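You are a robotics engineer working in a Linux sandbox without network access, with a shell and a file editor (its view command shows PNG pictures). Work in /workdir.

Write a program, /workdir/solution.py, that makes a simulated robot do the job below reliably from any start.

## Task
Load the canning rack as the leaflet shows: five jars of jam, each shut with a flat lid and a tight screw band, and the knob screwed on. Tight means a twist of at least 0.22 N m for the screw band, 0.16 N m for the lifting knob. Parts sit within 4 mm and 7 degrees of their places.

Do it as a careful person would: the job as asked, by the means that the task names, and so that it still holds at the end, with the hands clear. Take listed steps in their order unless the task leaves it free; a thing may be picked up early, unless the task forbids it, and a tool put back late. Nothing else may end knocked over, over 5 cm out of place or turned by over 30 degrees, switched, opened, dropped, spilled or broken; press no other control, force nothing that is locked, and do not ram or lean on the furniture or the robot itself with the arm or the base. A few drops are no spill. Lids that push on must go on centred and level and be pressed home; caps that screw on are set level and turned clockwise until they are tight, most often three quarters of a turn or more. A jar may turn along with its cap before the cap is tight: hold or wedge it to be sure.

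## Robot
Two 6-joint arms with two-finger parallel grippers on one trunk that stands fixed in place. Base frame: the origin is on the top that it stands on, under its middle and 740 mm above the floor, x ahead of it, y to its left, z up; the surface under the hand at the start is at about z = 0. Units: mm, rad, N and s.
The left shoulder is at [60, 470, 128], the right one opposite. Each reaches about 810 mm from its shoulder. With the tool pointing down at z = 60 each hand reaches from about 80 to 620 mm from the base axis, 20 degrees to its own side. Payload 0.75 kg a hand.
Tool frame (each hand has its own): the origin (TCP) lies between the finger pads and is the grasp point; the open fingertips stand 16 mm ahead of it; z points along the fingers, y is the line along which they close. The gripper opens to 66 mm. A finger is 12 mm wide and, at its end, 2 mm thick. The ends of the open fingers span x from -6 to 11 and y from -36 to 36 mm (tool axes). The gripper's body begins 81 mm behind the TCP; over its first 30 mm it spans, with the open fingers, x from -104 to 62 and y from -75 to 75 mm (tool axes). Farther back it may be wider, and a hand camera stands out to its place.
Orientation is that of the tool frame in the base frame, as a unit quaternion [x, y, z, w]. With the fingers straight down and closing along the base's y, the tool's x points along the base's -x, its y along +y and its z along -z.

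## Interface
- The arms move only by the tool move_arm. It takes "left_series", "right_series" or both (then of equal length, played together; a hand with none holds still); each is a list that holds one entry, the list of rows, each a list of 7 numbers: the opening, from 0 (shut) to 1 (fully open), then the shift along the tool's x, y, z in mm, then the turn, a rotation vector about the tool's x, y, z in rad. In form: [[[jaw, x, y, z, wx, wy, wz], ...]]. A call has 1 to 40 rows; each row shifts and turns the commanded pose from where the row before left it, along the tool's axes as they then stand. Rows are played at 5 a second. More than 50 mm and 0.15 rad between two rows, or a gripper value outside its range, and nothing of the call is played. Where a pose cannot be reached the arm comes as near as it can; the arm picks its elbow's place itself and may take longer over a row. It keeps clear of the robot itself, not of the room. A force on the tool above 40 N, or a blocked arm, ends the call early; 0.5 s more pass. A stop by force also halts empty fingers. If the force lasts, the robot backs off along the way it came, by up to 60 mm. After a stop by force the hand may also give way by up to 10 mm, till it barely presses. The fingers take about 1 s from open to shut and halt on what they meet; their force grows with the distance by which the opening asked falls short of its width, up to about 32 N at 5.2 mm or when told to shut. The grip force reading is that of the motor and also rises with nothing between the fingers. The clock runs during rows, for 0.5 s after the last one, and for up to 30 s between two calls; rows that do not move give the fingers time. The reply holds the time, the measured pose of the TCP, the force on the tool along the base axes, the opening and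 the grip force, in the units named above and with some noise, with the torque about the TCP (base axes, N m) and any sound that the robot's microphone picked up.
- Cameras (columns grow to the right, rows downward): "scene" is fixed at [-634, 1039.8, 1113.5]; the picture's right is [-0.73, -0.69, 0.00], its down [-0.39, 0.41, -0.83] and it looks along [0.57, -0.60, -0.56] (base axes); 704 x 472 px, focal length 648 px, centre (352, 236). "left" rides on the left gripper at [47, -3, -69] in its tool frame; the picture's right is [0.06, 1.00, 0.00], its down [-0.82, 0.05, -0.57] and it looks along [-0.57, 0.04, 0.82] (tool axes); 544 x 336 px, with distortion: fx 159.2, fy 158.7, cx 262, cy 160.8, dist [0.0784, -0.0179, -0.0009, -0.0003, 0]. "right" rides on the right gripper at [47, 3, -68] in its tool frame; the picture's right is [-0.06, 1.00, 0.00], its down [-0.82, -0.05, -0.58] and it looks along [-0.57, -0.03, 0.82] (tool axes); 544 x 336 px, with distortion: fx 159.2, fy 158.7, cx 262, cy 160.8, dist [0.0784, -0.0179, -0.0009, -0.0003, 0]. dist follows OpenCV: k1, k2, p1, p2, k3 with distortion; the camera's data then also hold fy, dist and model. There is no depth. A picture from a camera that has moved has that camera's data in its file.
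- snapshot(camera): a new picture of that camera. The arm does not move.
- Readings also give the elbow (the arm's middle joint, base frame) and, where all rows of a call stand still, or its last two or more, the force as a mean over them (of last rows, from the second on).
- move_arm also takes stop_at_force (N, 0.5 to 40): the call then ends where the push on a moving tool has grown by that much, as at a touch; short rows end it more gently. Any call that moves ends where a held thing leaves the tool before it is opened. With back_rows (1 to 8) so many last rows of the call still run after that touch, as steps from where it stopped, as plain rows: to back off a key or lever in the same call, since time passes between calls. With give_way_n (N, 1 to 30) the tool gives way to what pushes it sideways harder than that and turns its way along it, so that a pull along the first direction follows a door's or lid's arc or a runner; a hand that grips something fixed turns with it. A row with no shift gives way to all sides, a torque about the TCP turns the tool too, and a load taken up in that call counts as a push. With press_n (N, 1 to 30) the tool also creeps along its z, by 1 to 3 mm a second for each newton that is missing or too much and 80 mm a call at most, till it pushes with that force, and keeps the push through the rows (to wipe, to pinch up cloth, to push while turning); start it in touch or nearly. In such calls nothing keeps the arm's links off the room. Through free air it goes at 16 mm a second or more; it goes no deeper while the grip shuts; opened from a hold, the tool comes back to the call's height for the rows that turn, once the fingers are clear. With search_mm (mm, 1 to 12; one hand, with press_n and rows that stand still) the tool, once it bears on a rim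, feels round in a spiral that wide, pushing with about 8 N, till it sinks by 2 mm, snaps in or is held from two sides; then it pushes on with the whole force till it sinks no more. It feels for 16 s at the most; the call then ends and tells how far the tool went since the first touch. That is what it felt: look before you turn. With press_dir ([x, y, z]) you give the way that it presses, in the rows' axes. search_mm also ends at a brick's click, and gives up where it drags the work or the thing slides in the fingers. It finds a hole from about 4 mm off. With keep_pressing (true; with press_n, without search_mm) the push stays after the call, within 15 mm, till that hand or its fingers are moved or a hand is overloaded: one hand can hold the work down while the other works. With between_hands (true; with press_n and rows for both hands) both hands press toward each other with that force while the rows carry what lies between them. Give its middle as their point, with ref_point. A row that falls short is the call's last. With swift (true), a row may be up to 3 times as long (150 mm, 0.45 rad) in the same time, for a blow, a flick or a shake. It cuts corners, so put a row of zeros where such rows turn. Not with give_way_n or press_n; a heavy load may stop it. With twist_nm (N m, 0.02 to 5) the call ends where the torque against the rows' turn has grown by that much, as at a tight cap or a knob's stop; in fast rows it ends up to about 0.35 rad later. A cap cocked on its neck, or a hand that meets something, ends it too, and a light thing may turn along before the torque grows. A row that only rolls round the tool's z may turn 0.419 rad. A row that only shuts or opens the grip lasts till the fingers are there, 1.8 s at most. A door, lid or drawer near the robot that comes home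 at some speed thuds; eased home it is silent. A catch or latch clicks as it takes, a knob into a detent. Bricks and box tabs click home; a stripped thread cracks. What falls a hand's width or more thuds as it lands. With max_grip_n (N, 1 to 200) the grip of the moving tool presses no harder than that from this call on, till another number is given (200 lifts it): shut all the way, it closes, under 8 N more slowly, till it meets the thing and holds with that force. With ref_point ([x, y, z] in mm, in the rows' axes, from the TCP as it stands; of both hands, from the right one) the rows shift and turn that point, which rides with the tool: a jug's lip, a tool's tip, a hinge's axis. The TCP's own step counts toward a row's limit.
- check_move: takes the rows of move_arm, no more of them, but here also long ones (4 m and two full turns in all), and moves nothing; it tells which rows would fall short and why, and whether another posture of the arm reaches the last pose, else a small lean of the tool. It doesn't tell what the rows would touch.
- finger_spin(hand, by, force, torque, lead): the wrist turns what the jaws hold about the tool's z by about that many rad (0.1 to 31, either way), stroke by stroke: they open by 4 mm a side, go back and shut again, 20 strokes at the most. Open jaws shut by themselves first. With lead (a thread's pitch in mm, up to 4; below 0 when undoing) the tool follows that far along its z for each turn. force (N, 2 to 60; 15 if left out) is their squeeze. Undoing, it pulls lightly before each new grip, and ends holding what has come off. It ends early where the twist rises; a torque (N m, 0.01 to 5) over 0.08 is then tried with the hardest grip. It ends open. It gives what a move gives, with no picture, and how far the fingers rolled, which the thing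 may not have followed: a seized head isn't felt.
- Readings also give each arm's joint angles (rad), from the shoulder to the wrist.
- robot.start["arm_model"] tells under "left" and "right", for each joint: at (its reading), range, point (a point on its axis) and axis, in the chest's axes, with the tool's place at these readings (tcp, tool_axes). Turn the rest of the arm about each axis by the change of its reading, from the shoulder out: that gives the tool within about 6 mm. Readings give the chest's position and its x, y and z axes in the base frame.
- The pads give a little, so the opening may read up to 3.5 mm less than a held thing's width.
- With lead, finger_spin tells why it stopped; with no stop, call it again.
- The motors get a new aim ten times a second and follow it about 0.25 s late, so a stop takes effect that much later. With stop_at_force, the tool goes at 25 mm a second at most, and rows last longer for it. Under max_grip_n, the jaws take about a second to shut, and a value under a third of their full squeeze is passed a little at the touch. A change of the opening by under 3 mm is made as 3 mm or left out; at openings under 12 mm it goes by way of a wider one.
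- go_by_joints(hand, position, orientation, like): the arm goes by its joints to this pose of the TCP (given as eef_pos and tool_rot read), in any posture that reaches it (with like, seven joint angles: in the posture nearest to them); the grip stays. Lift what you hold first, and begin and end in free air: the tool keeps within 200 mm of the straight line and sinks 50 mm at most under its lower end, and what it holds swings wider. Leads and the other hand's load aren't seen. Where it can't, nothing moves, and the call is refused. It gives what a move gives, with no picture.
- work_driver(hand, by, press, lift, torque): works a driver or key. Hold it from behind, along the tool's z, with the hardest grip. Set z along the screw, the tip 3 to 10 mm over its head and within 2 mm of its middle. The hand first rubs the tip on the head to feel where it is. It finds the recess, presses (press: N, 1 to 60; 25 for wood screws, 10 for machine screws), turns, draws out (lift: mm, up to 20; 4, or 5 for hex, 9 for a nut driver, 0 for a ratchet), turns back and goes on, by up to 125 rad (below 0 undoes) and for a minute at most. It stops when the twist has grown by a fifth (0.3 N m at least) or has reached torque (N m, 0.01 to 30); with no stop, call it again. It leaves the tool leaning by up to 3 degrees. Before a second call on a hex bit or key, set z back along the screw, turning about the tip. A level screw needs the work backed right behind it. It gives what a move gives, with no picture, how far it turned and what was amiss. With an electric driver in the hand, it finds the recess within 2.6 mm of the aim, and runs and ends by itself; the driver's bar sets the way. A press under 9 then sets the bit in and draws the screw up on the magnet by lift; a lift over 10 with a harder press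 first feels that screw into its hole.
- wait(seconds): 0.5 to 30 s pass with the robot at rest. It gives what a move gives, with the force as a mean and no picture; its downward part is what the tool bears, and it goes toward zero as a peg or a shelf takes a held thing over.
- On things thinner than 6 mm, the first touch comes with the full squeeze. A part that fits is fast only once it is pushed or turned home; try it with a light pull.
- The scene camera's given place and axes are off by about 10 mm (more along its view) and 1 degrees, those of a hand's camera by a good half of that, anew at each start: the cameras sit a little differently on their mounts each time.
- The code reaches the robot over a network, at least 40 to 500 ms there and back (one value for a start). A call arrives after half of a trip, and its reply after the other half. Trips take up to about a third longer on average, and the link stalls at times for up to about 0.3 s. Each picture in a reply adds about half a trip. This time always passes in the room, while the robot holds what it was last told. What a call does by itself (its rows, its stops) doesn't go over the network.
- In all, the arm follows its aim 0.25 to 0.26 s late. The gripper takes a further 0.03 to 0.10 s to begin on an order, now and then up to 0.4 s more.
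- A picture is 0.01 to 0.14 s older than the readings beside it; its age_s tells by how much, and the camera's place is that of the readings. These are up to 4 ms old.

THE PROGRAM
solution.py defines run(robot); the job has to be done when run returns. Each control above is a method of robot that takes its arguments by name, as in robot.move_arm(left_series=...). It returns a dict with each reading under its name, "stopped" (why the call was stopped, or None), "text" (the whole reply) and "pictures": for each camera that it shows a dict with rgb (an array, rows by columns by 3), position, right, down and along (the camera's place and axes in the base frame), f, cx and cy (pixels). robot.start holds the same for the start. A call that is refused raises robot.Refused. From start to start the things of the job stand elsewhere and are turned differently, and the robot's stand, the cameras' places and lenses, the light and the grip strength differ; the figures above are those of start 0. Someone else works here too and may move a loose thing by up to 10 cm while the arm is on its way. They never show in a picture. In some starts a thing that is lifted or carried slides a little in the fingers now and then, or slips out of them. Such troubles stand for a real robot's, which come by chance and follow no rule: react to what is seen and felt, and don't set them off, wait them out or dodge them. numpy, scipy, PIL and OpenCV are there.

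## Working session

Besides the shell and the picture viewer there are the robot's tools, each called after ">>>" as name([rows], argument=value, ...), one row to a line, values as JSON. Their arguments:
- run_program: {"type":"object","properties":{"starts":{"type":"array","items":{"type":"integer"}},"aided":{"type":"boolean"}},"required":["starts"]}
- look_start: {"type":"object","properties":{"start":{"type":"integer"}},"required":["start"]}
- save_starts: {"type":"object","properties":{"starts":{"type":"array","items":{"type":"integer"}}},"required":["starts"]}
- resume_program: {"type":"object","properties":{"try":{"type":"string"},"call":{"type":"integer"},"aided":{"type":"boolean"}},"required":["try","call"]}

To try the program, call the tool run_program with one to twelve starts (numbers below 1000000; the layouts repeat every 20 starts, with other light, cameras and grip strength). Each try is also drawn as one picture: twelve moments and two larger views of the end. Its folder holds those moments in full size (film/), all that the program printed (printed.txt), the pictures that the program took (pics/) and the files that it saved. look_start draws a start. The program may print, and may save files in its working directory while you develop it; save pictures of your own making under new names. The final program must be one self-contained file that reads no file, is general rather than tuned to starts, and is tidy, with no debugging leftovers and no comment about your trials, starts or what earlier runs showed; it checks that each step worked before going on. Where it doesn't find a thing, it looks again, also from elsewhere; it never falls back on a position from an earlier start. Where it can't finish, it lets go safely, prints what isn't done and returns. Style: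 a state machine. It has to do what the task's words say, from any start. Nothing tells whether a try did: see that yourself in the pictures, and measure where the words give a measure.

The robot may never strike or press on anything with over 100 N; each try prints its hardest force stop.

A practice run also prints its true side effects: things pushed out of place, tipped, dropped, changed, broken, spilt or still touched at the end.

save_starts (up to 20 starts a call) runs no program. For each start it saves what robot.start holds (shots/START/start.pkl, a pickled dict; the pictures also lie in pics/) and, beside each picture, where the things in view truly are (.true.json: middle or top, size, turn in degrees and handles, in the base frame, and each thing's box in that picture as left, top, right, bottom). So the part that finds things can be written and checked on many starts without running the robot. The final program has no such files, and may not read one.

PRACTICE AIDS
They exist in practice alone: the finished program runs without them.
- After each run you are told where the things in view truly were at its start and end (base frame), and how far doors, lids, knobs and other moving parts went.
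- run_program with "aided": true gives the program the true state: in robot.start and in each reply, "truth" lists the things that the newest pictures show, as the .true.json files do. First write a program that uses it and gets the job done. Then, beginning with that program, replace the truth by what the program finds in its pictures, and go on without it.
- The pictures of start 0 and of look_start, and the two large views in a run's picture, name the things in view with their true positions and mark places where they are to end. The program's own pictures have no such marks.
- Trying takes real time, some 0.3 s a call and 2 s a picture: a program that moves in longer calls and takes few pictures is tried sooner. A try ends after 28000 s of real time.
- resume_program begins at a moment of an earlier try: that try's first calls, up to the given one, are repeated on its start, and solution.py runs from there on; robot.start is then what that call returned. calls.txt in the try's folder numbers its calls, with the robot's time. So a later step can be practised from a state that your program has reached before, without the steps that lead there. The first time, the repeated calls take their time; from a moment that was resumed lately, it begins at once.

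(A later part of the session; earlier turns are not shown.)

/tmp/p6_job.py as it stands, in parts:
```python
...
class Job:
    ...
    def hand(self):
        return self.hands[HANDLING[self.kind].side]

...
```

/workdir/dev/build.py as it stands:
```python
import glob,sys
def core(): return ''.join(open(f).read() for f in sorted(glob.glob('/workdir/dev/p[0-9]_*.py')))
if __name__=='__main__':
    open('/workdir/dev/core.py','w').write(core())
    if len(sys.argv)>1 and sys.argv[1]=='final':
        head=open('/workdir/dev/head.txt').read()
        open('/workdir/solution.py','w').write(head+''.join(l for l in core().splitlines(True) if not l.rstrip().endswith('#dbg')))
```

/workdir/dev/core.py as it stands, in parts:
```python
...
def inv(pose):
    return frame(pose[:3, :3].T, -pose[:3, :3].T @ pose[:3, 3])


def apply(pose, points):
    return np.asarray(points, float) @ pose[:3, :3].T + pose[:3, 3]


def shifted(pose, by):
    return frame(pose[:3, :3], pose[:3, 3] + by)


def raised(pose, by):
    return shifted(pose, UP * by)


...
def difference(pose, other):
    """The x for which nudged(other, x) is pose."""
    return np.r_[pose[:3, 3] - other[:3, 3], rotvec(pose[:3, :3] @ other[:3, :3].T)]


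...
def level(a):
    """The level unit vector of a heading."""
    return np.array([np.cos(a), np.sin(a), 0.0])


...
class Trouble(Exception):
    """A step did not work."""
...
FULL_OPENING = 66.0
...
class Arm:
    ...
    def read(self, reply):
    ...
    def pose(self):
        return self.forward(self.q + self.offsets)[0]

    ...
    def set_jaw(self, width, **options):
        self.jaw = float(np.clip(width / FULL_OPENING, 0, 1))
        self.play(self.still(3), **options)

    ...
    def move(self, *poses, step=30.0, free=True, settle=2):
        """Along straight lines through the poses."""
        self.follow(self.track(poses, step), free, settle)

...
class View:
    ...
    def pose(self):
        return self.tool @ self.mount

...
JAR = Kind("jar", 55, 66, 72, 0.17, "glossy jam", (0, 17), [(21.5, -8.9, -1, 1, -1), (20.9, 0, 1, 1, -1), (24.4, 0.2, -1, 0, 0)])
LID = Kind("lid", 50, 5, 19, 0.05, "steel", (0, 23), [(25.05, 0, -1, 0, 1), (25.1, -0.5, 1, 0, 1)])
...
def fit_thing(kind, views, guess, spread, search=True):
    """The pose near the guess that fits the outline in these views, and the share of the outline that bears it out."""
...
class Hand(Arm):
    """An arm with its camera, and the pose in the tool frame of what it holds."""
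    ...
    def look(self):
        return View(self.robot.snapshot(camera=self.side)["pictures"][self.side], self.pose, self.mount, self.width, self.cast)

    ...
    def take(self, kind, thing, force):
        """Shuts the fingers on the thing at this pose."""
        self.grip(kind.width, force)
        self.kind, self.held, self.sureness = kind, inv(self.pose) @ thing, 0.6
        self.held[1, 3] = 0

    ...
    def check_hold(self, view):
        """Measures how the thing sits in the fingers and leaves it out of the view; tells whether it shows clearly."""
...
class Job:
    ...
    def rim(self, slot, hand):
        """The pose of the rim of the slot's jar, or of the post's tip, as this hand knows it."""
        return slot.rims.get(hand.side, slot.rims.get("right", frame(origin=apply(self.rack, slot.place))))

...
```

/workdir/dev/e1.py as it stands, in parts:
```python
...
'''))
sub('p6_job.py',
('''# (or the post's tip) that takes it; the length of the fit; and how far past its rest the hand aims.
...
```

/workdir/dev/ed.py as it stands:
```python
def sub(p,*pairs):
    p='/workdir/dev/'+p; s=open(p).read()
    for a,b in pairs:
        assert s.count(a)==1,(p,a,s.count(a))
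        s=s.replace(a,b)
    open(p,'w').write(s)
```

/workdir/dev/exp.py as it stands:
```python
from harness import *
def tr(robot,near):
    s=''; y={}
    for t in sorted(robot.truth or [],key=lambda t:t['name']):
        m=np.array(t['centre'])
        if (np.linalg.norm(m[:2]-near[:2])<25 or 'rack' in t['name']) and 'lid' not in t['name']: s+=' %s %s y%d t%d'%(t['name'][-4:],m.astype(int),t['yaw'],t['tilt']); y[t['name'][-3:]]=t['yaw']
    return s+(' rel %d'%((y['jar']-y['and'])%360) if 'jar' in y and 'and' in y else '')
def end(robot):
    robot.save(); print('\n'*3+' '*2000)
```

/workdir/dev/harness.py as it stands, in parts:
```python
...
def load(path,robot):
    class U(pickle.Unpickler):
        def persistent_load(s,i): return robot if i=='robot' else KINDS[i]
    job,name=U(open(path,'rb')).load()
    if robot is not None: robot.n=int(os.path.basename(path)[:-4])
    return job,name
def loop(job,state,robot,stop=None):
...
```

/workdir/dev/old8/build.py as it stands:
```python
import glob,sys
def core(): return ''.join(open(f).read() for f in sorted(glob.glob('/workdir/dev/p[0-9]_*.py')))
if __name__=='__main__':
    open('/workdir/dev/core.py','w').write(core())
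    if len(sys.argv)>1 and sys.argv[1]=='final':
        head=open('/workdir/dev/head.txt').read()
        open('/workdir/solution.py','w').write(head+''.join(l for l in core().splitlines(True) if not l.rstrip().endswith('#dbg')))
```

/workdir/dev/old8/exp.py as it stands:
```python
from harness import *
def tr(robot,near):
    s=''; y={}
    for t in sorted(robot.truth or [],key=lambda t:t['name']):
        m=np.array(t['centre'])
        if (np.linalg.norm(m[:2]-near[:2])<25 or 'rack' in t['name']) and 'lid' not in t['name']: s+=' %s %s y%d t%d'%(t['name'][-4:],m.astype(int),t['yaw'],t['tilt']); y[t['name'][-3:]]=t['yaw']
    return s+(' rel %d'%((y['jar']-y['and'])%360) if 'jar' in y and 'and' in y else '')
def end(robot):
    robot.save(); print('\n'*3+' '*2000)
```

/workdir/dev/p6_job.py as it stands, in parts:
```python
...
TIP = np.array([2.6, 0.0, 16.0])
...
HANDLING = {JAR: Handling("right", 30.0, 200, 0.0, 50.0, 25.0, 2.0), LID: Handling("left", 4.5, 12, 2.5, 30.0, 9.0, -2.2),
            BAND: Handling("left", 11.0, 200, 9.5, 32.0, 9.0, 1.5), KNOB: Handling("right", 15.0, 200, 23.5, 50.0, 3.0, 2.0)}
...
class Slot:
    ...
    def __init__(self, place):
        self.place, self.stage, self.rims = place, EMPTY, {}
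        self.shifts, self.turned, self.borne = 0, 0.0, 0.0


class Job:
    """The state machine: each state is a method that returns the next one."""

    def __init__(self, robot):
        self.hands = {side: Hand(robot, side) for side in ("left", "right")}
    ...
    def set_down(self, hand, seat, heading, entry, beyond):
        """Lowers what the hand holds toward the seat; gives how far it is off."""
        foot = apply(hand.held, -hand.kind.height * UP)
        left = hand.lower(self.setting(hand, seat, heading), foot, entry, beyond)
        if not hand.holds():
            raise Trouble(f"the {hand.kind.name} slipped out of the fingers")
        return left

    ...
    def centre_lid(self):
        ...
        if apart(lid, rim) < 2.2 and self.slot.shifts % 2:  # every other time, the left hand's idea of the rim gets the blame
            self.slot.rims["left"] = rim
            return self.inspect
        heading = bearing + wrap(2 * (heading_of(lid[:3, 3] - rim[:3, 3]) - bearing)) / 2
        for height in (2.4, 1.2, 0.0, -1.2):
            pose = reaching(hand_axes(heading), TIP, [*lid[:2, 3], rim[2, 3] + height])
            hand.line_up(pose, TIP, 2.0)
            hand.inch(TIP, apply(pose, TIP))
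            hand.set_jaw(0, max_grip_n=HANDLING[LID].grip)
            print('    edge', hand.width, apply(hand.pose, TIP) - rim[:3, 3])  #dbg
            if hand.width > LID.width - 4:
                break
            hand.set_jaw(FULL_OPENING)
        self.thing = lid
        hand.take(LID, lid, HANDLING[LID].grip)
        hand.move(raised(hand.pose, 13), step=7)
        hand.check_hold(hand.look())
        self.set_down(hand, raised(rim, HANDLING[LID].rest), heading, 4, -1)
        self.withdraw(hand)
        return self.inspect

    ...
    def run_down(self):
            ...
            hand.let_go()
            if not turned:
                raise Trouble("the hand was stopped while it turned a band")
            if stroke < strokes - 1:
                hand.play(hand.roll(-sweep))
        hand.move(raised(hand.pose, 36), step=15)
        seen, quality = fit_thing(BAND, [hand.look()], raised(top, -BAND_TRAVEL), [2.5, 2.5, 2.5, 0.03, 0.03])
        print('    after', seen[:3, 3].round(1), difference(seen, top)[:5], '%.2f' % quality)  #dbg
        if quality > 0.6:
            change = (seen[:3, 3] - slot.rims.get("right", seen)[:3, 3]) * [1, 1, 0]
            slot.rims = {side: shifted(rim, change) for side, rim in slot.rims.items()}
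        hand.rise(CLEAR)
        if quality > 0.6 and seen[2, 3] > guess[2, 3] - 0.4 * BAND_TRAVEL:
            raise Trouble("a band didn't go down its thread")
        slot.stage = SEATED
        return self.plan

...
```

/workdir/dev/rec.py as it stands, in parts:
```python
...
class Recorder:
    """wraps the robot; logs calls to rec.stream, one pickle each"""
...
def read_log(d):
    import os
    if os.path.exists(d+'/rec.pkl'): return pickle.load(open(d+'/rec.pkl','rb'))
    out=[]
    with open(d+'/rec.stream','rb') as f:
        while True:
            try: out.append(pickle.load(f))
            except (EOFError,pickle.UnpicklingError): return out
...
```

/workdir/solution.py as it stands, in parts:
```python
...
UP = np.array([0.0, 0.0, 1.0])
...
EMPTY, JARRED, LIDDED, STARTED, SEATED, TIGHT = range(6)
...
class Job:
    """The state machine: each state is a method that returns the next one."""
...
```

```bash
cd /workdir; python3 dev/build.py; cat > /tmp/rimtest.py <<'E'
import sys,glob,io,contextlib,re; sys.path.insert(0,'/workdir/dev')
from exp import *
from rec import read_log
class Stop(Exception): pass
class Replay:
    class Refused(Exception): pass
    def __init__(s,log): s.log=log; s.start=log[0][2]; s.n=0; s.by={k['n']:r for _,k,r in log[1:]}
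    def __getattr__(s,name):
        def g(**k): s.n+=1; return s.by[s.n]
        return g
real=Hand.check_hold; rng=np.random.default_rng(0); R=[]
def run(d,cks):
    log=read_log(d)
    for ck in cks:
        rb=Replay(log); job,name=load('%s/ck/%03d.pkl'%(d,ck),rb); job.berth=job.rack; res=[]
        def ch(self,view):
            real(self,view); rim=job.rim(job.slot,self)
            for k in range(3):
                g=shifted(rim,4*level(rng.uniform(0,7))*(k>0))
                seen,q=fit_thing(JAR,[view],g,[3,3,0.3,0.005,0.005])
                e=difference(seen,rim)[:2]; R.append([*e,q,k]); res.append('%5.1f %5.1f q%.2f'%(*e,q))
            res.append(' up %.0f'%((self.pose@self.held)[2,3]-rim[2,3])); raise Stop
        Hand.check_hold=ch
        with contextlib.redirect_stdout(io.StringIO()):
            try: getattr(job,name)()
            except Stop: pass
        print(d[-8:],ck,res)
for d in sorted(glob.glob('runs/057_*'))[:8]:
    run(d,[int(m) for m in re.findall(r'\[(\d+)\] place lid',open(d+'/printed.txt').read())])
R=np.array(R); e=np.hypot(R[:,0],R[:,1])
for q in (0,.4,.5,.6,.7): print(q,(R[:,2]>q).mean(),np.percentile(e[R[:,2]>q],[50,90,100]))
E
timeout 500 python3 /tmp/rimtest.py
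```

```text
start284 411 ['  0.4  -0.0 q0.78', '  0.4  -0.0 q0.78', '  0.4  -0.0 q0.78', ' up 32']
start284 434 [' -0.3  -0.1 q0.64', ' -0.3  -0.1 q0.64', ' -0.3  -0.1 q0.64', ' up 31']
start284 457 ['  0.0   0.0 q0.00', '  1.5  -3.7 q0.00', ' -3.2  -2.5 q0.00', ' up 32']
start284 479 ['  0.0   0.0 q0.00', '  3.4  -2.2 q0.00', '  4.0   0.1 q0.00', ' up 32']
start284 509 ['  0.0   0.0 q0.00', '  3.9   0.9 q0.00', '  1.5  -3.7 q0.00', ' up 33']
start285 217 ['  0.2   0.0 q0.89', '  0.2   0.0 q0.89', '  0.2   0.0 q0.89', ' up 29']
start285 242 ['  0.2  -0.0 q0.73', '  0.2  -0.0 q0.73', '  0.2  -0.0 q0.73', ' up 31']
start285 264 ['  0.2   0.4 q0.64', '  0.2   0.4 q0.64', '  0.2   0.4 q0.64', ' up 29']
start285 288 ['  0.0   0.0 q0.00', ' -3.6   1.8 q0.00', '  3.1   2.6 q0.00', ' up 32']
start285 310 ['  0.0   0.0 q0.00', '  0.3  -4.0 q0.00', ' -0.6  -3.9 q0.00', ' up 31']
start286 295 ['  0.0   0.0 q0.00', ' -3.7   1.6 q0.00', '  2.3   3.2 q0.00', ' up 32']
start286 319 ['  0.0   0.0 q0.00', ' -3.4  -2.0 q0.00', ' -2.3   3.3 q0.00', ' up 32']
start286 348 ['  0.0   0.0 q0.00', '  4.0  -0.2 q0.00', '  3.9   1.0 q0.00', ' up 30']
start286 375 ['  0.0   0.0 q0.00', ' -2.6  -3.0 q0.00', ' -2.5   3.1 q0.00', ' up 32']
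start286 399 ['  0.0   0.0 q0.00', ' -2.9   2.8 q0.00', ' -3.7   1.6 q0.00', ' up 32']
start287 225 ['  0.0  -0.1 q0.89', '  0.0  -0.1 q0.89', '  0.0  -0.1 q0.89', ' up 34']
start287 256 [' -0.1   0.0 q0.67', ' -0.1   0.0 q0.67', ' -0.1   0.0 q0.67', ' up 34']
start287 280 ['  0.0   0.0 q0.00', '  4.0  -0.6 q0.00', '  3.7   1.6 q0.00', ' up 33']
start287 302 ['  0.0   0.0 q0.00', '  2.0   3.5 q0.00', ' -4.0  -0.0 q0.00', ' up 33']
start287 327 ['  0.0   0.0 q0.00', ' -0.2   4.0 q0.00', '  3.7   1.4 q0.00', ' up 33']
start288 223 ['  0.1   0.1 q0.76', '  0.1   0.1 q0.76', '  0.1   0.1 q0.73', ' up 32']
start288 252 [' -0.1   0.0 q0.64', ' -0.1   0.0 q0.64', ' -0.1   0.0 q0.64', ' up 33']
start288 290 ['  0.0   0.0 q0.00', '  3.8   1.2 q0.00', ' -3.3   2.2 q0.00', ' up 32']Traceback (most recent call last):
  File "/tmp/rimtest.py", line 29, in <module>
    run(d,[int(m) for m in re.findall(r'\[(\d+)\] place lid',open(d+'/printed.txt').read())])
    ~~~^^^^^^^^^^^^^^^^^^^^^^^^^^^^^^^^^^^^^^^^^^^^^^^^^^^^^^^^^^^^^^^^^^^^^^^^^^^^^^^^^^^^^^
  File "/tmp/rimtest.py", line 25, in run
    try: getattr(job,name)()
         ~~~~~~~~~~~~~~~~~^^
  File "/workdir/dev/core.py", line 1919, in place
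    self.carry(hand, self.setting(hand, seat, heading), how.hover)
    ~~~~~~~~~~^^^^^^^^^^^^^^^^^^^^^^^^^^^^^^^^^^^^^^^^^^^^^^^^^^^^
  File "/workdir/dev/core.py", line 1381, in carry
    hand.carry(hand.above(pose, pose[2, 3] + hover), self.obstacles(), floor)
    ~~~~~~~~~~^^^^^^^^^^^^^^^^^^^^^^^^^^^^^^^^^^^^^^^^^^^^^^^^^^^^^^^^^^^^^^^
  File "/workdir/dev/core.py", line 1068, in carry
    return self.follow(track)
           ~~~~~~~~~~~^^^^^^^
  File "/workdir/dev/core.py", line 311, in follow
    raise Trouble(f"the {self.side} arm stopped on its way: {self.reply['stopped'] or 'it fell short'}")
core.Trouble: the left arm stopped on its way: stopped in row 20 (left hand): the held thing left the tool; the commanded pose is now the measured one
```

```bash
cd /workdir; sed -n 190,301p dev/p4_things.py; grep -n "def hide" -A16 dev/p3_view.py; grep -n "centre_lid" runs/0{42,57,64,37}_*/printed.txt | head -30
```

```text
    return best_rest(match, middle, JAR.height / 2, starts, [7, 7, 5 * several, 0.15 * several, 0.4], 20 if several else 6)


def resting(kind, place, tilt, way):
    """The pose of a jar or the knob at rest on a place, with its top tilted toward a heading."""
    axes = tilted_axes(tilt, way)
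    points = np.vstack(KNOB_PARTS) if kind is KNOB else hull((kind.width / 2, 0), (kind.width / 2, -kind.height))
    return frame(axes, place + MIDDLE[kind] * axes[:, 2] * [1, 1, 0] - (points @ axes[2]).min() * UP)


def disc(inside, outside, cell):
    steps = np.arange(-np.ceil(outside / cell), np.ceil(outside / cell) + 1) * cell
    radii = np.hypot(*np.meshgrid(steps, steps))
    kernel = ((radii >= inside) & (radii <= outside)).astype(np.float32)
    return kernel / kernel.sum()


def likely_places(kind, view, low, high, height):
    """Places at this height where a patch of the kind's colour and size shows, the best first."""
    colour, seen, points = view.plan(view.colours[kind.colour], np.subtract(low, 40), np.add(high, 40), height, 2.0)
    seen = (seen & (np.linalg.norm((points - view.eye)[..., :2], axis=2) < 1.7 * (view.eye[2] - height))).astype(np.float32)

    def share(inside, outside):
        kernel = disc(inside, outside, 2.0)
        shown = cv2.filter2D(seen, -1, kernel, borderType=cv2.BORDER_CONSTANT)
        return cv2.filter2D(colour * seen, -1, kernel, borderType=cv2.BORDER_CONSTANT) / (shown + 0.02), shown

    inside, outside = kind.face
    score, shown = share(inside, outside)
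    score = score - 0.8 * share(outside + 5, outside + 10)[0] - (0.3 * share(0, inside - 7)[0] if inside else 0)
    score = blur(np.where(shown > 0.7, score, 0), 1.0)
    peaks = (score == ndimage.maximum_filter(score, 11)) & (score > 0.3)
    places = points[peaks][np.argsort(-score[peaks])]
    return [p for p in places if (p[:2] > low).all() and (p[:2] < high).all()][:12]


def share_of(view, colour, pose, radii):
    """How much of these circles round the pose's origin has the colour, of what the view shows of them."""
    uv = view.project(RADIAL * np.reshape(radii, (-1, 1, 1)), pose).reshape(-1, 2)
    shown = view.shows(uv)
    return float(sample(view.colours[colour], uv)[shown].sum() / max(shown.sum(), 1))


def face_share(kind, view, pose):
    inside, outside = kind.face
    return share_of(view, kind.colour, pose, np.linspace(inside + 1.5, outside - 3, 3))


def is_there(kind, view, pose, quality):
    """Tells whether a fit bears a thing out. Glare may take the colour of its face."""
    return pose[2, 3] > kind.height - 7 and (quality > 0.85 or (quality > 0.6 and face_share(kind, view, pose) > 0.3))


def shows_underside(shape, view, pose):
    """Tells whether a view shows a lid's seal round its steel boss, or a band's shaded groove in place of its even flange."""
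    if shape is SEAL:
        return face_share(SEAL, view, pose) > 0.4 and share_of(view, "steel", pose, [5, 10, 15]) > 0.5
    shades = np.log(sample(view.grey, view.project(RADIAL * np.arange(23, 28).reshape(-1, 1, 1), pose)) + 5)
    return face_share(CUP, view, pose) > 0.6 and np.ptp(shades, axis=0).mean() > 0.36


def hangs_on(view, band):
    """Tells whether a lifted band has taken its jar along: the lid fills its hole, and jam shows close under it."""
    near = RADIAL[RADIAL @ unit(apply(inv(band), view.eye) * [1, 1, 0]) > 0.85]
    uv = view.project(np.vstack([25 * near - depth * UP for depth in (28, 30, 32)]), band)
    print('    hangs %.2f %.2f' % (sample(view.colours["glossy jam"], uv).mean(), share_of(view, "steel", raised(band, -3), [5, 10, 15])))  #dbg
    return sample(view.colours["glossy jam"], uv).mean() > 0.65 and share_of(view, "steel", raised(band, -3), [5, 10, 15]) > 0.5


def fit_either_way(kind, view, guess):
    """Fits a thing that may lie upside down: the shape that it shows, its pose and how well that fits."""
    pose, quality = fit_standing(kind, view, guess, 2.5, 0.07)
    if kind is LID or (kind is BAND and shows_underside(CUP, view, pose)):
        other, rival = fit_standing(UPTURNED[kind], view, guess, 3, 0.12)
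        if rival > 0.5 and shows_underside(UPTURNED[kind], view, other):
            return UPTURNED[kind], other, rival
    return kind, pose, quality


def find_things(kind, view, low, high, *guesses):
    """The things of a kind that the view shows at the guesses or in a stretch of the table: (pose, quality) each."""
    found, heights = [], [kind.top, kind.height] if kind is LID else [kind.top]  # a lid may have fallen off its stand
    places = [place for height in heights for place in likely_places(kind, view, low, high, height)]
    for place in places + [guess[:3, 3] for guess in guesses]:
        if any(np.linalg.norm(pose[:3, 3] - place) < 0.6 * kind.width for pose, _ in found):
            continue
        if kind is KNOB:
            pose, quality = fit_knob([view], place - 6 * UP)
            pose = frame(origin=[*apply(pose, -7 * UP)[:2], kind.top])
        else:
            pose, quality = fit_standing(kind, view, frame(origin=place), 4, kind.slant)
        if quality < 0.6 or not kind.height - 8 < pose[2, 3] < kind.top + 14 or (kind is not KNOB and face_share(kind, view, pose) < 0.4):
            continue
        if kind is SEAL and not shows_underside(SEAL, view, pose):
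            continue
        table = share_of(view, "table", frame(origin=pose[:3, 3]), kind.width / 2 + np.array([10, 18]))
        unmistakable = kind is SEAL or (kind is KNOB and quality > 0.68)
        if table > 0.8 or (pose[0, 3] < FAR_SIDE and (table > 0.35 or unmistakable)):
            found.append((pose, quality))
    return found


def find_fallen_jars(view, low, high):
    """The middles of the jars in a stretch of the table that the view shows and that aren't left out of it."""
    found = []
    for place in likely_places(JAR, view, low, high, MAT_TOP + JAR.width / 2)[:4]:
        pose, quality = fit_fallen_jar([view], place)
        middle = apply(pose, -MIDDLE[JAR] * UP)
        print('    fallen?', middle, pose[:3, 2], '%.2f' % quality)  #dbg
        if quality > 0.6 and middle[0] < FAR_SIDE and all(np.linalg.norm(middle - other) > 45 for other in found):
            found.append(middle)
    return found
141:    def hide(self, pose, radius, height):
142-        """Leaves out the pixels that a round thing with its top at this pose covers."""
143-        circle = radius * np.array([level(a) for a in np.linspace(0, 2 * np.pi, 24)])
144-        uv = self.project(np.vstack([circle, circle - height * UP]), pose)
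145-        self.free = cv2.fillConvexPoly(self.free.copy(), cv2.convexHull(uv.round().astype(np.int32)), 0.0)
146-
147-    def shows(self, uv):
148-        return sample(self.free, uv) > 0.9
149-
150-    def plan(self, image, low, high, height, cell, pose=None):
151-        """The image as seen from above on a level plane: values, visibility and the cells' places."""
152-        x, y = np.meshgrid(np.arange(low[0], high[0], cell), np.arange(low[1], high[1], cell), indexing="ij")
153-        points = np.stack([x, y, np.full(x.shape, float(height))], -1)
154-        uv = self.project(points, pose)
155-        return sample(image, uv), self.shows(uv), points
156-
157-
runs/042_start244/printed.txt:402:[527] centre_lid band 0 t=940
runs/064_start290/printed.txt:108:[506] centre_lid band 1 t=757
runs/064_start290/printed.txt:133:[547] centre_lid lid 1 t=821
runs/037_start218/printed.txt:234:[322] centre_lid lid 2 t=563
runs/037_start218/printed.txt:240:centre_lid: the right arm stopped on its way: stopped in row 3 (right hand): the held thing left the tool; the commanded pose is now the measured one
runs/037_start219/printed.txt:196:[278] centre_lid lid 3 t=444
runs/037_start219/printed.txt:215:[313] centre_lid lid 3 t=511
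runs/037_start219/printed.txt:238:[354] centre_lid lid 3 t=587
runs/037_start219/printed.txt:252:[380] centre_lid lid 3 t=634
runs/037_start222/printed.txt:349:[456] centre_lid band 3 t=732
```

```bash
cd /workdir/dev; cat ed.py; cat rec.py | head -50; python3 - <<'E'
from ed import sub
sub('p6_job.py',
('''        self.shifts, self.turned, self.borne = 0, 0.0, 0.0
''','''        self.shifts, self.turned, self.borne = 0, 0.0, 0.0

    def follow(self, hand, seen):
        """Takes over where a hand now sees the jar, which has play in its ring."""
        change = (seen[:3, 3] - self.rims.get(hand.side, seen)[:3, 3]) * [1, 1, 0]
        self.rims = {side: shifted(rim, change) for side, rim in self.rims.items()}
'''),
('''        if quality > 0.6:
            change = (seen[:3, 3] - slot.rims.get("right", seen)[:3, 3]) * [1, 1, 0]
            slot.rims = {side: shifted(rim, change) for side, rim in slot.rims.items()}
''','''        if quality > 0.6:
            slot.follow(hand, seen)
'''),
('''            hand.set_jaw(0, max_grip_n=HANDLING[LID].grip)
            print('    edge', hand.width, apply(hand.pose, TIP) - rim[:3, 3])  #dbg
            if hand.width > LID.width - 4:
                break
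            hand.set_jaw(FULL_OPENING)
        self.thing = lid
        hand.take(LID, lid, HANDLING[LID].grip)
        hand.move(raised(hand.pose, 13), step=7)
        hand.check_hold(hand.look())
        self.set_down(hand, raised(rim, HANDLING[LID].rest), heading, 4, -1)
''','''            hand.set_jaw(LID.width - 6, max_grip_n=HANDLING[LID].grip)  # shut farther, one finger could sweep it off the jar
            print('    edge', hand.width, apply(hand.pose, TIP) - rim[:3, 3])  #dbg
            low = hand.pose
            if hand.width > LID.width - 3:
                hand.move(raised(low, 6), step=3, free=False, settle=4)
                print('    lifted', hand.width, apply(hand.pose, TIP) - rim[:3, 3], hand.reply['stopped'])  #dbg
            if hand.width > LID.width - 3:
                break
            hand.set_jaw(FULL_OPENING)
        else:
            raise Trouble("a lid can't be taken by its edge")
        self.thing = lid
        hand.take(LID, hand.pose @ inv(low) @ lid, HANDLING[LID].grip)
        hand.move(raised(low, 42), step=10)
        view = hand.look()
        hand.check_hold(view)
        seen, quality = fit_thing(JAR, [view], rim, [3, 3, 0.3, 0.005, 0.005])
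        print('    rim', difference(seen, rim)[:3], '%.2f' % quality)  #dbg
        if quality > 0.55:
            self.slot.follow(hand, seen)
        self.set_down(hand, raised(self.rim(self.slot, hand), HANDLING[LID].rest), heading, 4, -1)
'''))
E
python3 build.py; grep -E '^\[[0-9]+\] (find|sight_rims|place) (lid)' ../runs/057_start28[57]/printed.txt | head -30
```

```text
def sub(p,*pairs):
    p='/workdir/dev/'+p; s=open(p).read()
    for a,b in pairs:
        assert s.count(a)==1,(p,a,s.count(a))
        s=s.replace(a,b)
    open(p,'w').write(s)
import pickle, zlib, numpy as np
class Recorder:
    """wraps the robot; logs calls to rec.stream, one pickle each"""
    def __init__(s,robot,keep_truth=True):
        s._r=robot; s.start=robot.start; s.Refused=robot.Refused; s.tag=None; s.truth=robot.start.get('truth'); s.n=0
        s.f=open('rec.stream','wb'); pickle.dump(('start',{},robot.start),s.f)
    def __getattr__(s,name):
        f=getattr(s._r,name)
        def g(**k):
            r=f(**k); s.n+=1; pickle.dump((name,dict(k,tag=s.tag,n=s.n),r),s.f); s.f.flush()
            for l in r.get('text','').splitlines():
                if not l.startswith(('left','right','chest','time','taken','stops so far','hardest press')): print('    NOTE',s.n,l[:150])
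            if r.get('truth') is not None: s.truth=r['truth']
            return r
        return g
    def save(s): s.f.flush()
def read_log(d):
    import os
    if os.path.exists(d+'/rec.pkl'): return pickle.load(open(d+'/rec.pkl','rb'))
    out=[]
    with open(d+'/rec.stream','rb') as f:
        while True:
            try: out.append(pickle.load(f))
            except (EOFError,pickle.UnpicklingError): return out
def shots(path):
    """[(tag, side, picture, last move reply, truth)]"""
    log=pickle.load(open(path,'rb')); last=log[0][2]; out=[]
    for n,k,r in log[1:]:
        if n=='snapshot': out.append((k['tag'],k['camera'],r['pictures'][k['camera']],last,r.get('truth')))
        elif 'time' in r: last=r
    return log[0][2],out
../runs/057_start285/printed.txt:[182] sight_rims lid 4 t=290
../runs/057_start285/printed.txt:[201] find lid 4 t=313
../runs/057_start285/printed.txt:[217] place lid 4 t=340
../runs/057_start285/printed.txt:[229] find lid 0 t=361
../runs/057_start285/printed.txt:[242] place lid 0 t=382
../runs/057_start285/printed.txt:[253] find lid 3 t=401
../runs/057_start285/printed.txt:[264] place lid 3 t=417
../runs/057_start285/printed.txt:[275] find lid 1 t=436
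../runs/057_start285/printed.txt:[288] place lid 1 t=453
../runs/057_start285/printed.txt:[300] find lid 2 t=471
../runs/057_start285/printed.txt:[310] place lid 2 t=483
../runs/057_start287/printed.txt:[190] sight_rims lid 4 t=368
../runs/057_start287/printed.txt:[209] find lid 4 t=396
../runs/057_start287/printed.txt:[225] place lid 4 t=428
../runs/057_start287/printed.txt:[243] find lid 0 t=460
../runs/057_start287/printed.txt:[256] place lid 0 t=481
../runs/057_start287/printed.txt:[267] find lid 3 t=503
../runs/057_start287/printed.txt:[280] place lid 3 t=524
../runs/057_start287/printed.txt:[290] find lid 1 t=544
../runs/057_start287/printed.txt:[302] place lid 1 t=564
../runs/057_start287/printed.txt:[315] find lid 2 t=588
../runs/057_start287/printed.txt:[327] place lid 2 t=607
```

```bash
cd /workdir; cat > dev/offlid.py <<'E'
"""dev only: lids are set off centre, or the rims are made stale, to try centre_lid"""
import sys,os; sys.path.insert(0,'/workdir/dev')
from exp import *
CKS={285:'057_start285/ck/201.pkl',287:'057_start287/ck/209.pkl'}
def run(robot):
    n=int(os.getcwd().split('start')[-1]); robot=Recorder(robot); job,name=load('/workdir/runs/'+CKS[n],robot)
    job.berth=job.rack; job.stuck=0; rng=np.random.default_rng(n)
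    cases=[(6,0,0),(0,4.5,0.5),(4.5,0,1.0),(0,4.5,1.5),(8,0,0.3)]; real=Job.place; realc=Job.centre_lid
    def place(self):
        off,stale,dz=cases.pop(0) if cases else (0,0,0); way=level(rng.uniform(0,7)); s=self.slot
        print('    CASE',off,stale,dz,way)
        s.rims['left']=shifted(s.rims['left'],off*way)
        try: return real(self)
        finally:
            s.rims['left']=shifted(s.rims['left'],-off*way)
            s.rims={k:shifted(r,stale*way+dz*UP*(k=='right')) for k,r in s.rims.items()}
    def truth():
        T=robot.truth; J=[np.array(t['centre']) for t in T if 'jar' in t['name']]
        for t in T:
            if 'lid' in t['name'] and t['centre'][2]>30 and J:
                c=np.array(t['centre']); j=min(J,key=lambda j:np.linalg.norm(j[:2]-c[:2]))
                if np.linalg.norm(c[:2]-job.rim(job.slot,job.right)[:2,3])<35: print('    TRUE lid off',c[:2]-j[:2],c[2],t['tilt'])
    place.__name__='place'; Job.place=place
    def stop(j,s):
        if s.__name__ in('centre_lid','plan'): truth()
        return min(x.stage for x in j.slots)>=LIDDED
    loop(job,getattr(job,name),robot,stop=stop); print(' '*2600+'.')
E
cp dev/offlid.py solution.py
```

```text
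(no output)
```

>>> resume_program(try="057_start285", call=201, aided=true)

```text
start 285: the program ran to its end; ended at 545 s after 145 calls; force stops 0; side effects: none; picture: runs/068_start285/film.png
truly, at the start (base frame, mm): canning rack middle [366.0, -64.0, 50.0], turned -92.0 degrees; canning jar middle [255.0, -227.0, 41.0], turned 40.0 degrees; flat lid middle [291.0, 107.0, 19.0], turned 90.0 degrees; canning jar middle [365.0, -247.0, 41.0], turned 93.0 degrees; flat lid middle [375.0, 107.0, 19.0], turned 90.0 degrees; canning jar middle [477.0, -254.0, 41.0], turned 134.0 degrees; flat lid middle [459.0, 107.0, 19.0], turned 90.0 degrees; canning jar middle [229.0, -376.0, 37.0], turned -144.0 degrees; flat lid middle [291.0, 189.0, 19.0], turned 90.0 degrees; canning jar middle [357.0, -361.0, 41.0], turned -107.0 degrees; flat lid middle [375.0, 189.0, 19.0], turned 90.0 degrees; screw band middle [275.0, 284.0, 16.0], turned -150.0 degrees; screw band middle [375.0, 271.0, 16.0], turned 90.0 degrees; screw band middle [473.0, 205.0, 16.0], turned 57.0 degrees; screw band middle [513.0, 314.0, 13.0], turned 52.0 degrees; screw band middle [380.0, 384.0, 16.0], turned -97.0 degrees
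truly, at the end (base frame, mm): canning rack middle [210.0, -38.0, 50.0], turned -114.0 degrees; canning jar middle [258.0, 15.0, 39.0], turned 55.0 degrees; flat lid middle [147.0, -53.0, 74.0], turned 79.0 degrees; canning jar middle [175.0, 20.0, 39.0], turned 179.0 degrees; flat lid middle [258.0, 15.0, 72.0], turned 71.0 degrees; canning jar middle [142.0, -53.0, 39.0], turned 141.0 degrees; flat lid middle [171.0, 26.0, 74.0], turned 58.0 degrees; canning jar middle [272.0, -65.0, 39.0], turned 167.0 degrees; flat lid middle [204.0, -107.0, 72.0], turned 37.0 degrees; canning jar middle [204.0, -108.0, 39.0], turned -48.0 degrees; flat lid middle [272.0, -66.0, 72.0], turned 69.0 degrees; screw band middle [275.0, 284.0, 16.0], turned -150.0 degrees; screw band middle [375.0, 271.0, 16.0], turned 90.0 degrees; screw band middle [473.0, 205.0, 16.0], turned 57.0 degrees; screw band middle [513.0, 314.0, 13.0], turned 52.0 degrees; screw band middle [380.0, 384.0, 16.0], turned -97.0 degrees
                                                                                                                                                                                                                                                                                                                                                                                                                                                                                                                                                                                                                                                                                                                                                                                                                                                                                                                                                                                                                                                                                                                                                                                                                                                                                                                                                                                                                                         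                                                                                                                                                                                                                                                                                                                                                                                                                                                                                                                                                                                                                                                                                                                                                                                                                                                                                                                                                                                                                                                                                                                                                         .
```

```bash
cd /workdir; cp dev/final_065.py solution.py; grep -E 'CASE|TRUE|edge|lifted|rim |look|placed|badly|^[a-z_]+:|centre_lid|NOTE|Error|end' runs/068_start285/printed.txt | cut -c1-150
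```

```text
    CASE 6 0 0 [0.96 0.29 0.  ]
    placed [ 208.4 -105.2   76.1] [ 5.11 -0.88  1.12 -0.   -0.02] 0.59 0.96 jam 0.000
[227] centre_lid lid 4 t=356
    TRUE lid off [5. 0.] 74.0 6
    look lid [ 204.1 -106.7   76.6] [ 0.79 -1.16  0.6   0.02 -0.08] 0.61 0.98
    placed [ 208.7 -105.7   75.3] [ 5.41 -0.24  0.83 -0.01 -0.03] 0.73 0.70 jam 0.000
[236] centre_lid lid 4 t=378
    TRUE lid off [5. 0.] 74.0 6
    look lid [ 208.9 -104.4   76.6] [ 5.57  1.07  0.57  0.01 -0.06] 0.66 1.00
    edge 48.7 [5.   1.46 1.24]
    lifted 48.7 [5.03 1.55 9.51] None
    rim [0. 0. 0.] 0.00
    placed [ 201.8 -105.4   75. ] [-1.54  0.11  0.46  0.01  0.  ] 0.71 0.93 jam 0.000
    TRUE lid off [0. 1.] 72.0 0
    CASE 0 4.5 0.5 [-0.12  0.99  0.  ]
    placed [270.  -60.5  76.6] [-0.56 -1.9   1.59 -0.03 -0.01] 0.35 0.99 jam 0.000
    TRUE lid off [ 0. -1.] 72.0 0
    CASE 4.5 0 1.0 [0.9  0.43 0.  ]
    placed [143.  -49.2  76.9] [ 2.21  1.69  1.52 -0.02 -0.  ] 0.68 0.87 jam 0.000
    TRUE lid off [5. 0.] 74.0 4
    CASE 0 4.5 1.5 [0.95 0.31 0.  ]
    placed [256.4  20.1  76.3] [-4.46  1.06  1.29 -0.01 -0.01] 0.26 1.00 jam 0.000
    TRUE lid off [0. 0.] 72.0 0
    CASE 8 0 0.3 [-0.62  0.79  0.  ]
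    placed [172.8  25.8  75.6] [-1.29  2.87  0.65 -0.02 -0.01] 0.54 0.99 jam 0.000
    TRUE lid off [-4.  6.] 74.0 8
[346] end [2, 2, 2, 2, 2] 0
```

```bash
cd /workdir; grep -vE '^      ' runs/068_start285/printed.txt | sed -n 1,45p | cut -c1-140; ls runs/068_start285/pics/*.png | sed 's/.*\///' | awk -F_ '$1>200' | tr '\n' ' '
```

```text
[201] find lid 4 t=313
    guess [287.16 191.41  25.37] [0.01 0.02 1.  ] 0.32 -0.8871273332113656
[206] pick lid 4 t=322
    near [289.9 191.9  20.8] [ 0. -0.  1.] 0.94 1.00 0.32 
    at [ 0.07 -0.2  -0.09] [ 0.01 -0.01 -0.02]
    held [ 1.  -0.2 10.9] [-0.27  0.01 -0.96] 0.78 was [ 0.7  0.  10.6] [-0.31  0.02 -0.95] 49.0
[216] place lid 4 t=336
    CASE 6 0 0 [0.96 0.29 0.  ]
    carry [ 65.  90. 101.  64.  71.  97. 106. 112. 116.] 0.0 [ 255. -127.]
    held [ 0.9 -0.2 10.9] [-0.28  0.01 -0.96] 0.96 was [ 1.  -0.2 10.9] [-0.27  0.01 -0.96] 49.0
    rack 32 [-0.39  0.05  0.51 -0.    0.   -0.  ]
[226] inspect lid 4 t=356
    placed [ 208.4 -105.2   76.1] [ 5.11 -0.88  1.12 -0.   -0.02] 0.59 0.96 jam 0.000
[227] centre_lid lid 4 t=356
    TRUE lid off [5. 0.] 74.0 6
    look lid [ 204.1 -106.7   76.6] [ 0.79 -1.16  0.6   0.02 -0.08] 0.61 0.98
[231] inspect lid 4 t=367
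    placed [ 208.7 -105.7   75.3] [ 5.41 -0.24  0.83 -0.01 -0.03] 0.73 0.70 jam 0.000
[236] centre_lid lid 4 t=378
    TRUE lid off [5. 0.] 74.0 6
    look lid [ 208.9 -104.4   76.6] [ 5.57  1.07  0.57  0.01 -0.06] 0.66 1.00
    edge 48.7 [5.   1.46 1.24]
    lifted 48.7 [5.03 1.55 9.51] None
    held [ 4.8 -0.  13.4] [ 0.08 -0.   -1.  ] 0.88 was [ 2.3  0.  13. ] [ 0.07  0.01 -1.  ] 48.7
    rim [0. 0. 0.] 0.00
[260] inspect lid 4 t=417
    placed [ 201.8 -105.4   75. ] [-1.54  0.11  0.46  0.01  0.  ] 0.71 0.93 jam 0.000
[264] plan lid 4 t=425
    TRUE lid off [0. 1.] 72.0 0
[264] find lid 0 t=425
    guess [373.55 191.69  20.91] [ 0.   -0.01  1.  ] 0.24 -0.7262565293098474
[267] pick lid 0 t=431
    near [373.8 191.2  20.5] [-0. -0.  1.] 1.00 1.00 0.24 
    at [ 1.36  0.65 -0.5 ] [ 0.   -0.01 -0.01]
    held [ 1.7  0.2 10.9] [-0.22  0.01 -0.98] 0.82 was [ 1.6  0.  10.8] [-0.24  0.01 -0.97] 48.7
[275] place lid 0 t=441
    CASE 0 4.5 0.5 [-0.12  0.99  0.  ]
    carry [ 64.  55.  55.  55.  62.  84. 106. 106.] 0.0 [328.   7.]
    held [ 1.3 -0.  12.6] [-0.2   0.01 -0.98] 0.90 was [ 1.7  0.2 10.9] [-0.22  0.01 -0.98] 48.7
    rack 37 [ 0.22  0.28  0.21 -0.   -0.   -0.  ]
[282] inspect lid 0 t=455
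    placed [270.  -60.5  76.6] [-0.56 -1.9   1.59 -0.03 -0.01] 0.35 0.99 jam 0.000
[283] plan lid 0 t=455
    TRUE lid off [ 0. -1.] 72.0 0
[283] find lid 3 t=455
236_left.png 240_left.png 242_left.png 244_left.png 253_left.png 255_left.png 265_left.png 269_right.png 275_left.png 280_right.png 292_right.png 305_left.png 308_left.png 310_left.png 316_left.png 319_left.png 325_left.png 327_left.png 329_left.png 335_left.png 338_left.png 347_left.png 349_left.png 351_left.png 361_left.png 363_left.png 370_left.png 372_left.png 374_left.png 382_left.png 384_left.png 391_left.png 
```

```bash
cd /workdir; cat > /tmp/mont2.py <<'E'
import sys,cv2,glob,numpy as np
d=sys.argv[1]; cols=int(sys.argv[2]); sc=float(sys.argv[3]); ims=[]
for n in sys.argv[4:]:
    f=[g for g in glob.glob(f'{d}/pics/{int(n):03d}_*.png')][0]
    im=cv2.imread(f); im=(255*(im/255)**.85).astype(np.uint8)[30:180,190:340]
    im=cv2.resize(im,None,fx=sc,fy=sc,interpolation=cv2.INTER_CUBIC); cv2.putText(im,f.split('/')[-1][:-4],(3,14),0,.5,(0,255,255),1); ims.append(im)
while len(ims)%cols: ims.append(ims[0]*0)
cv2.imwrite('v/a.png',np.vstack([np.hstack(ims[i:i+cols]) for i in range(0,len(ims),cols)]))
E
python3 /tmp/mont2.py runs/068_start285 4 3 265 269 275 280 292 305 327 349 372 391
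```

```text
(no output)
```

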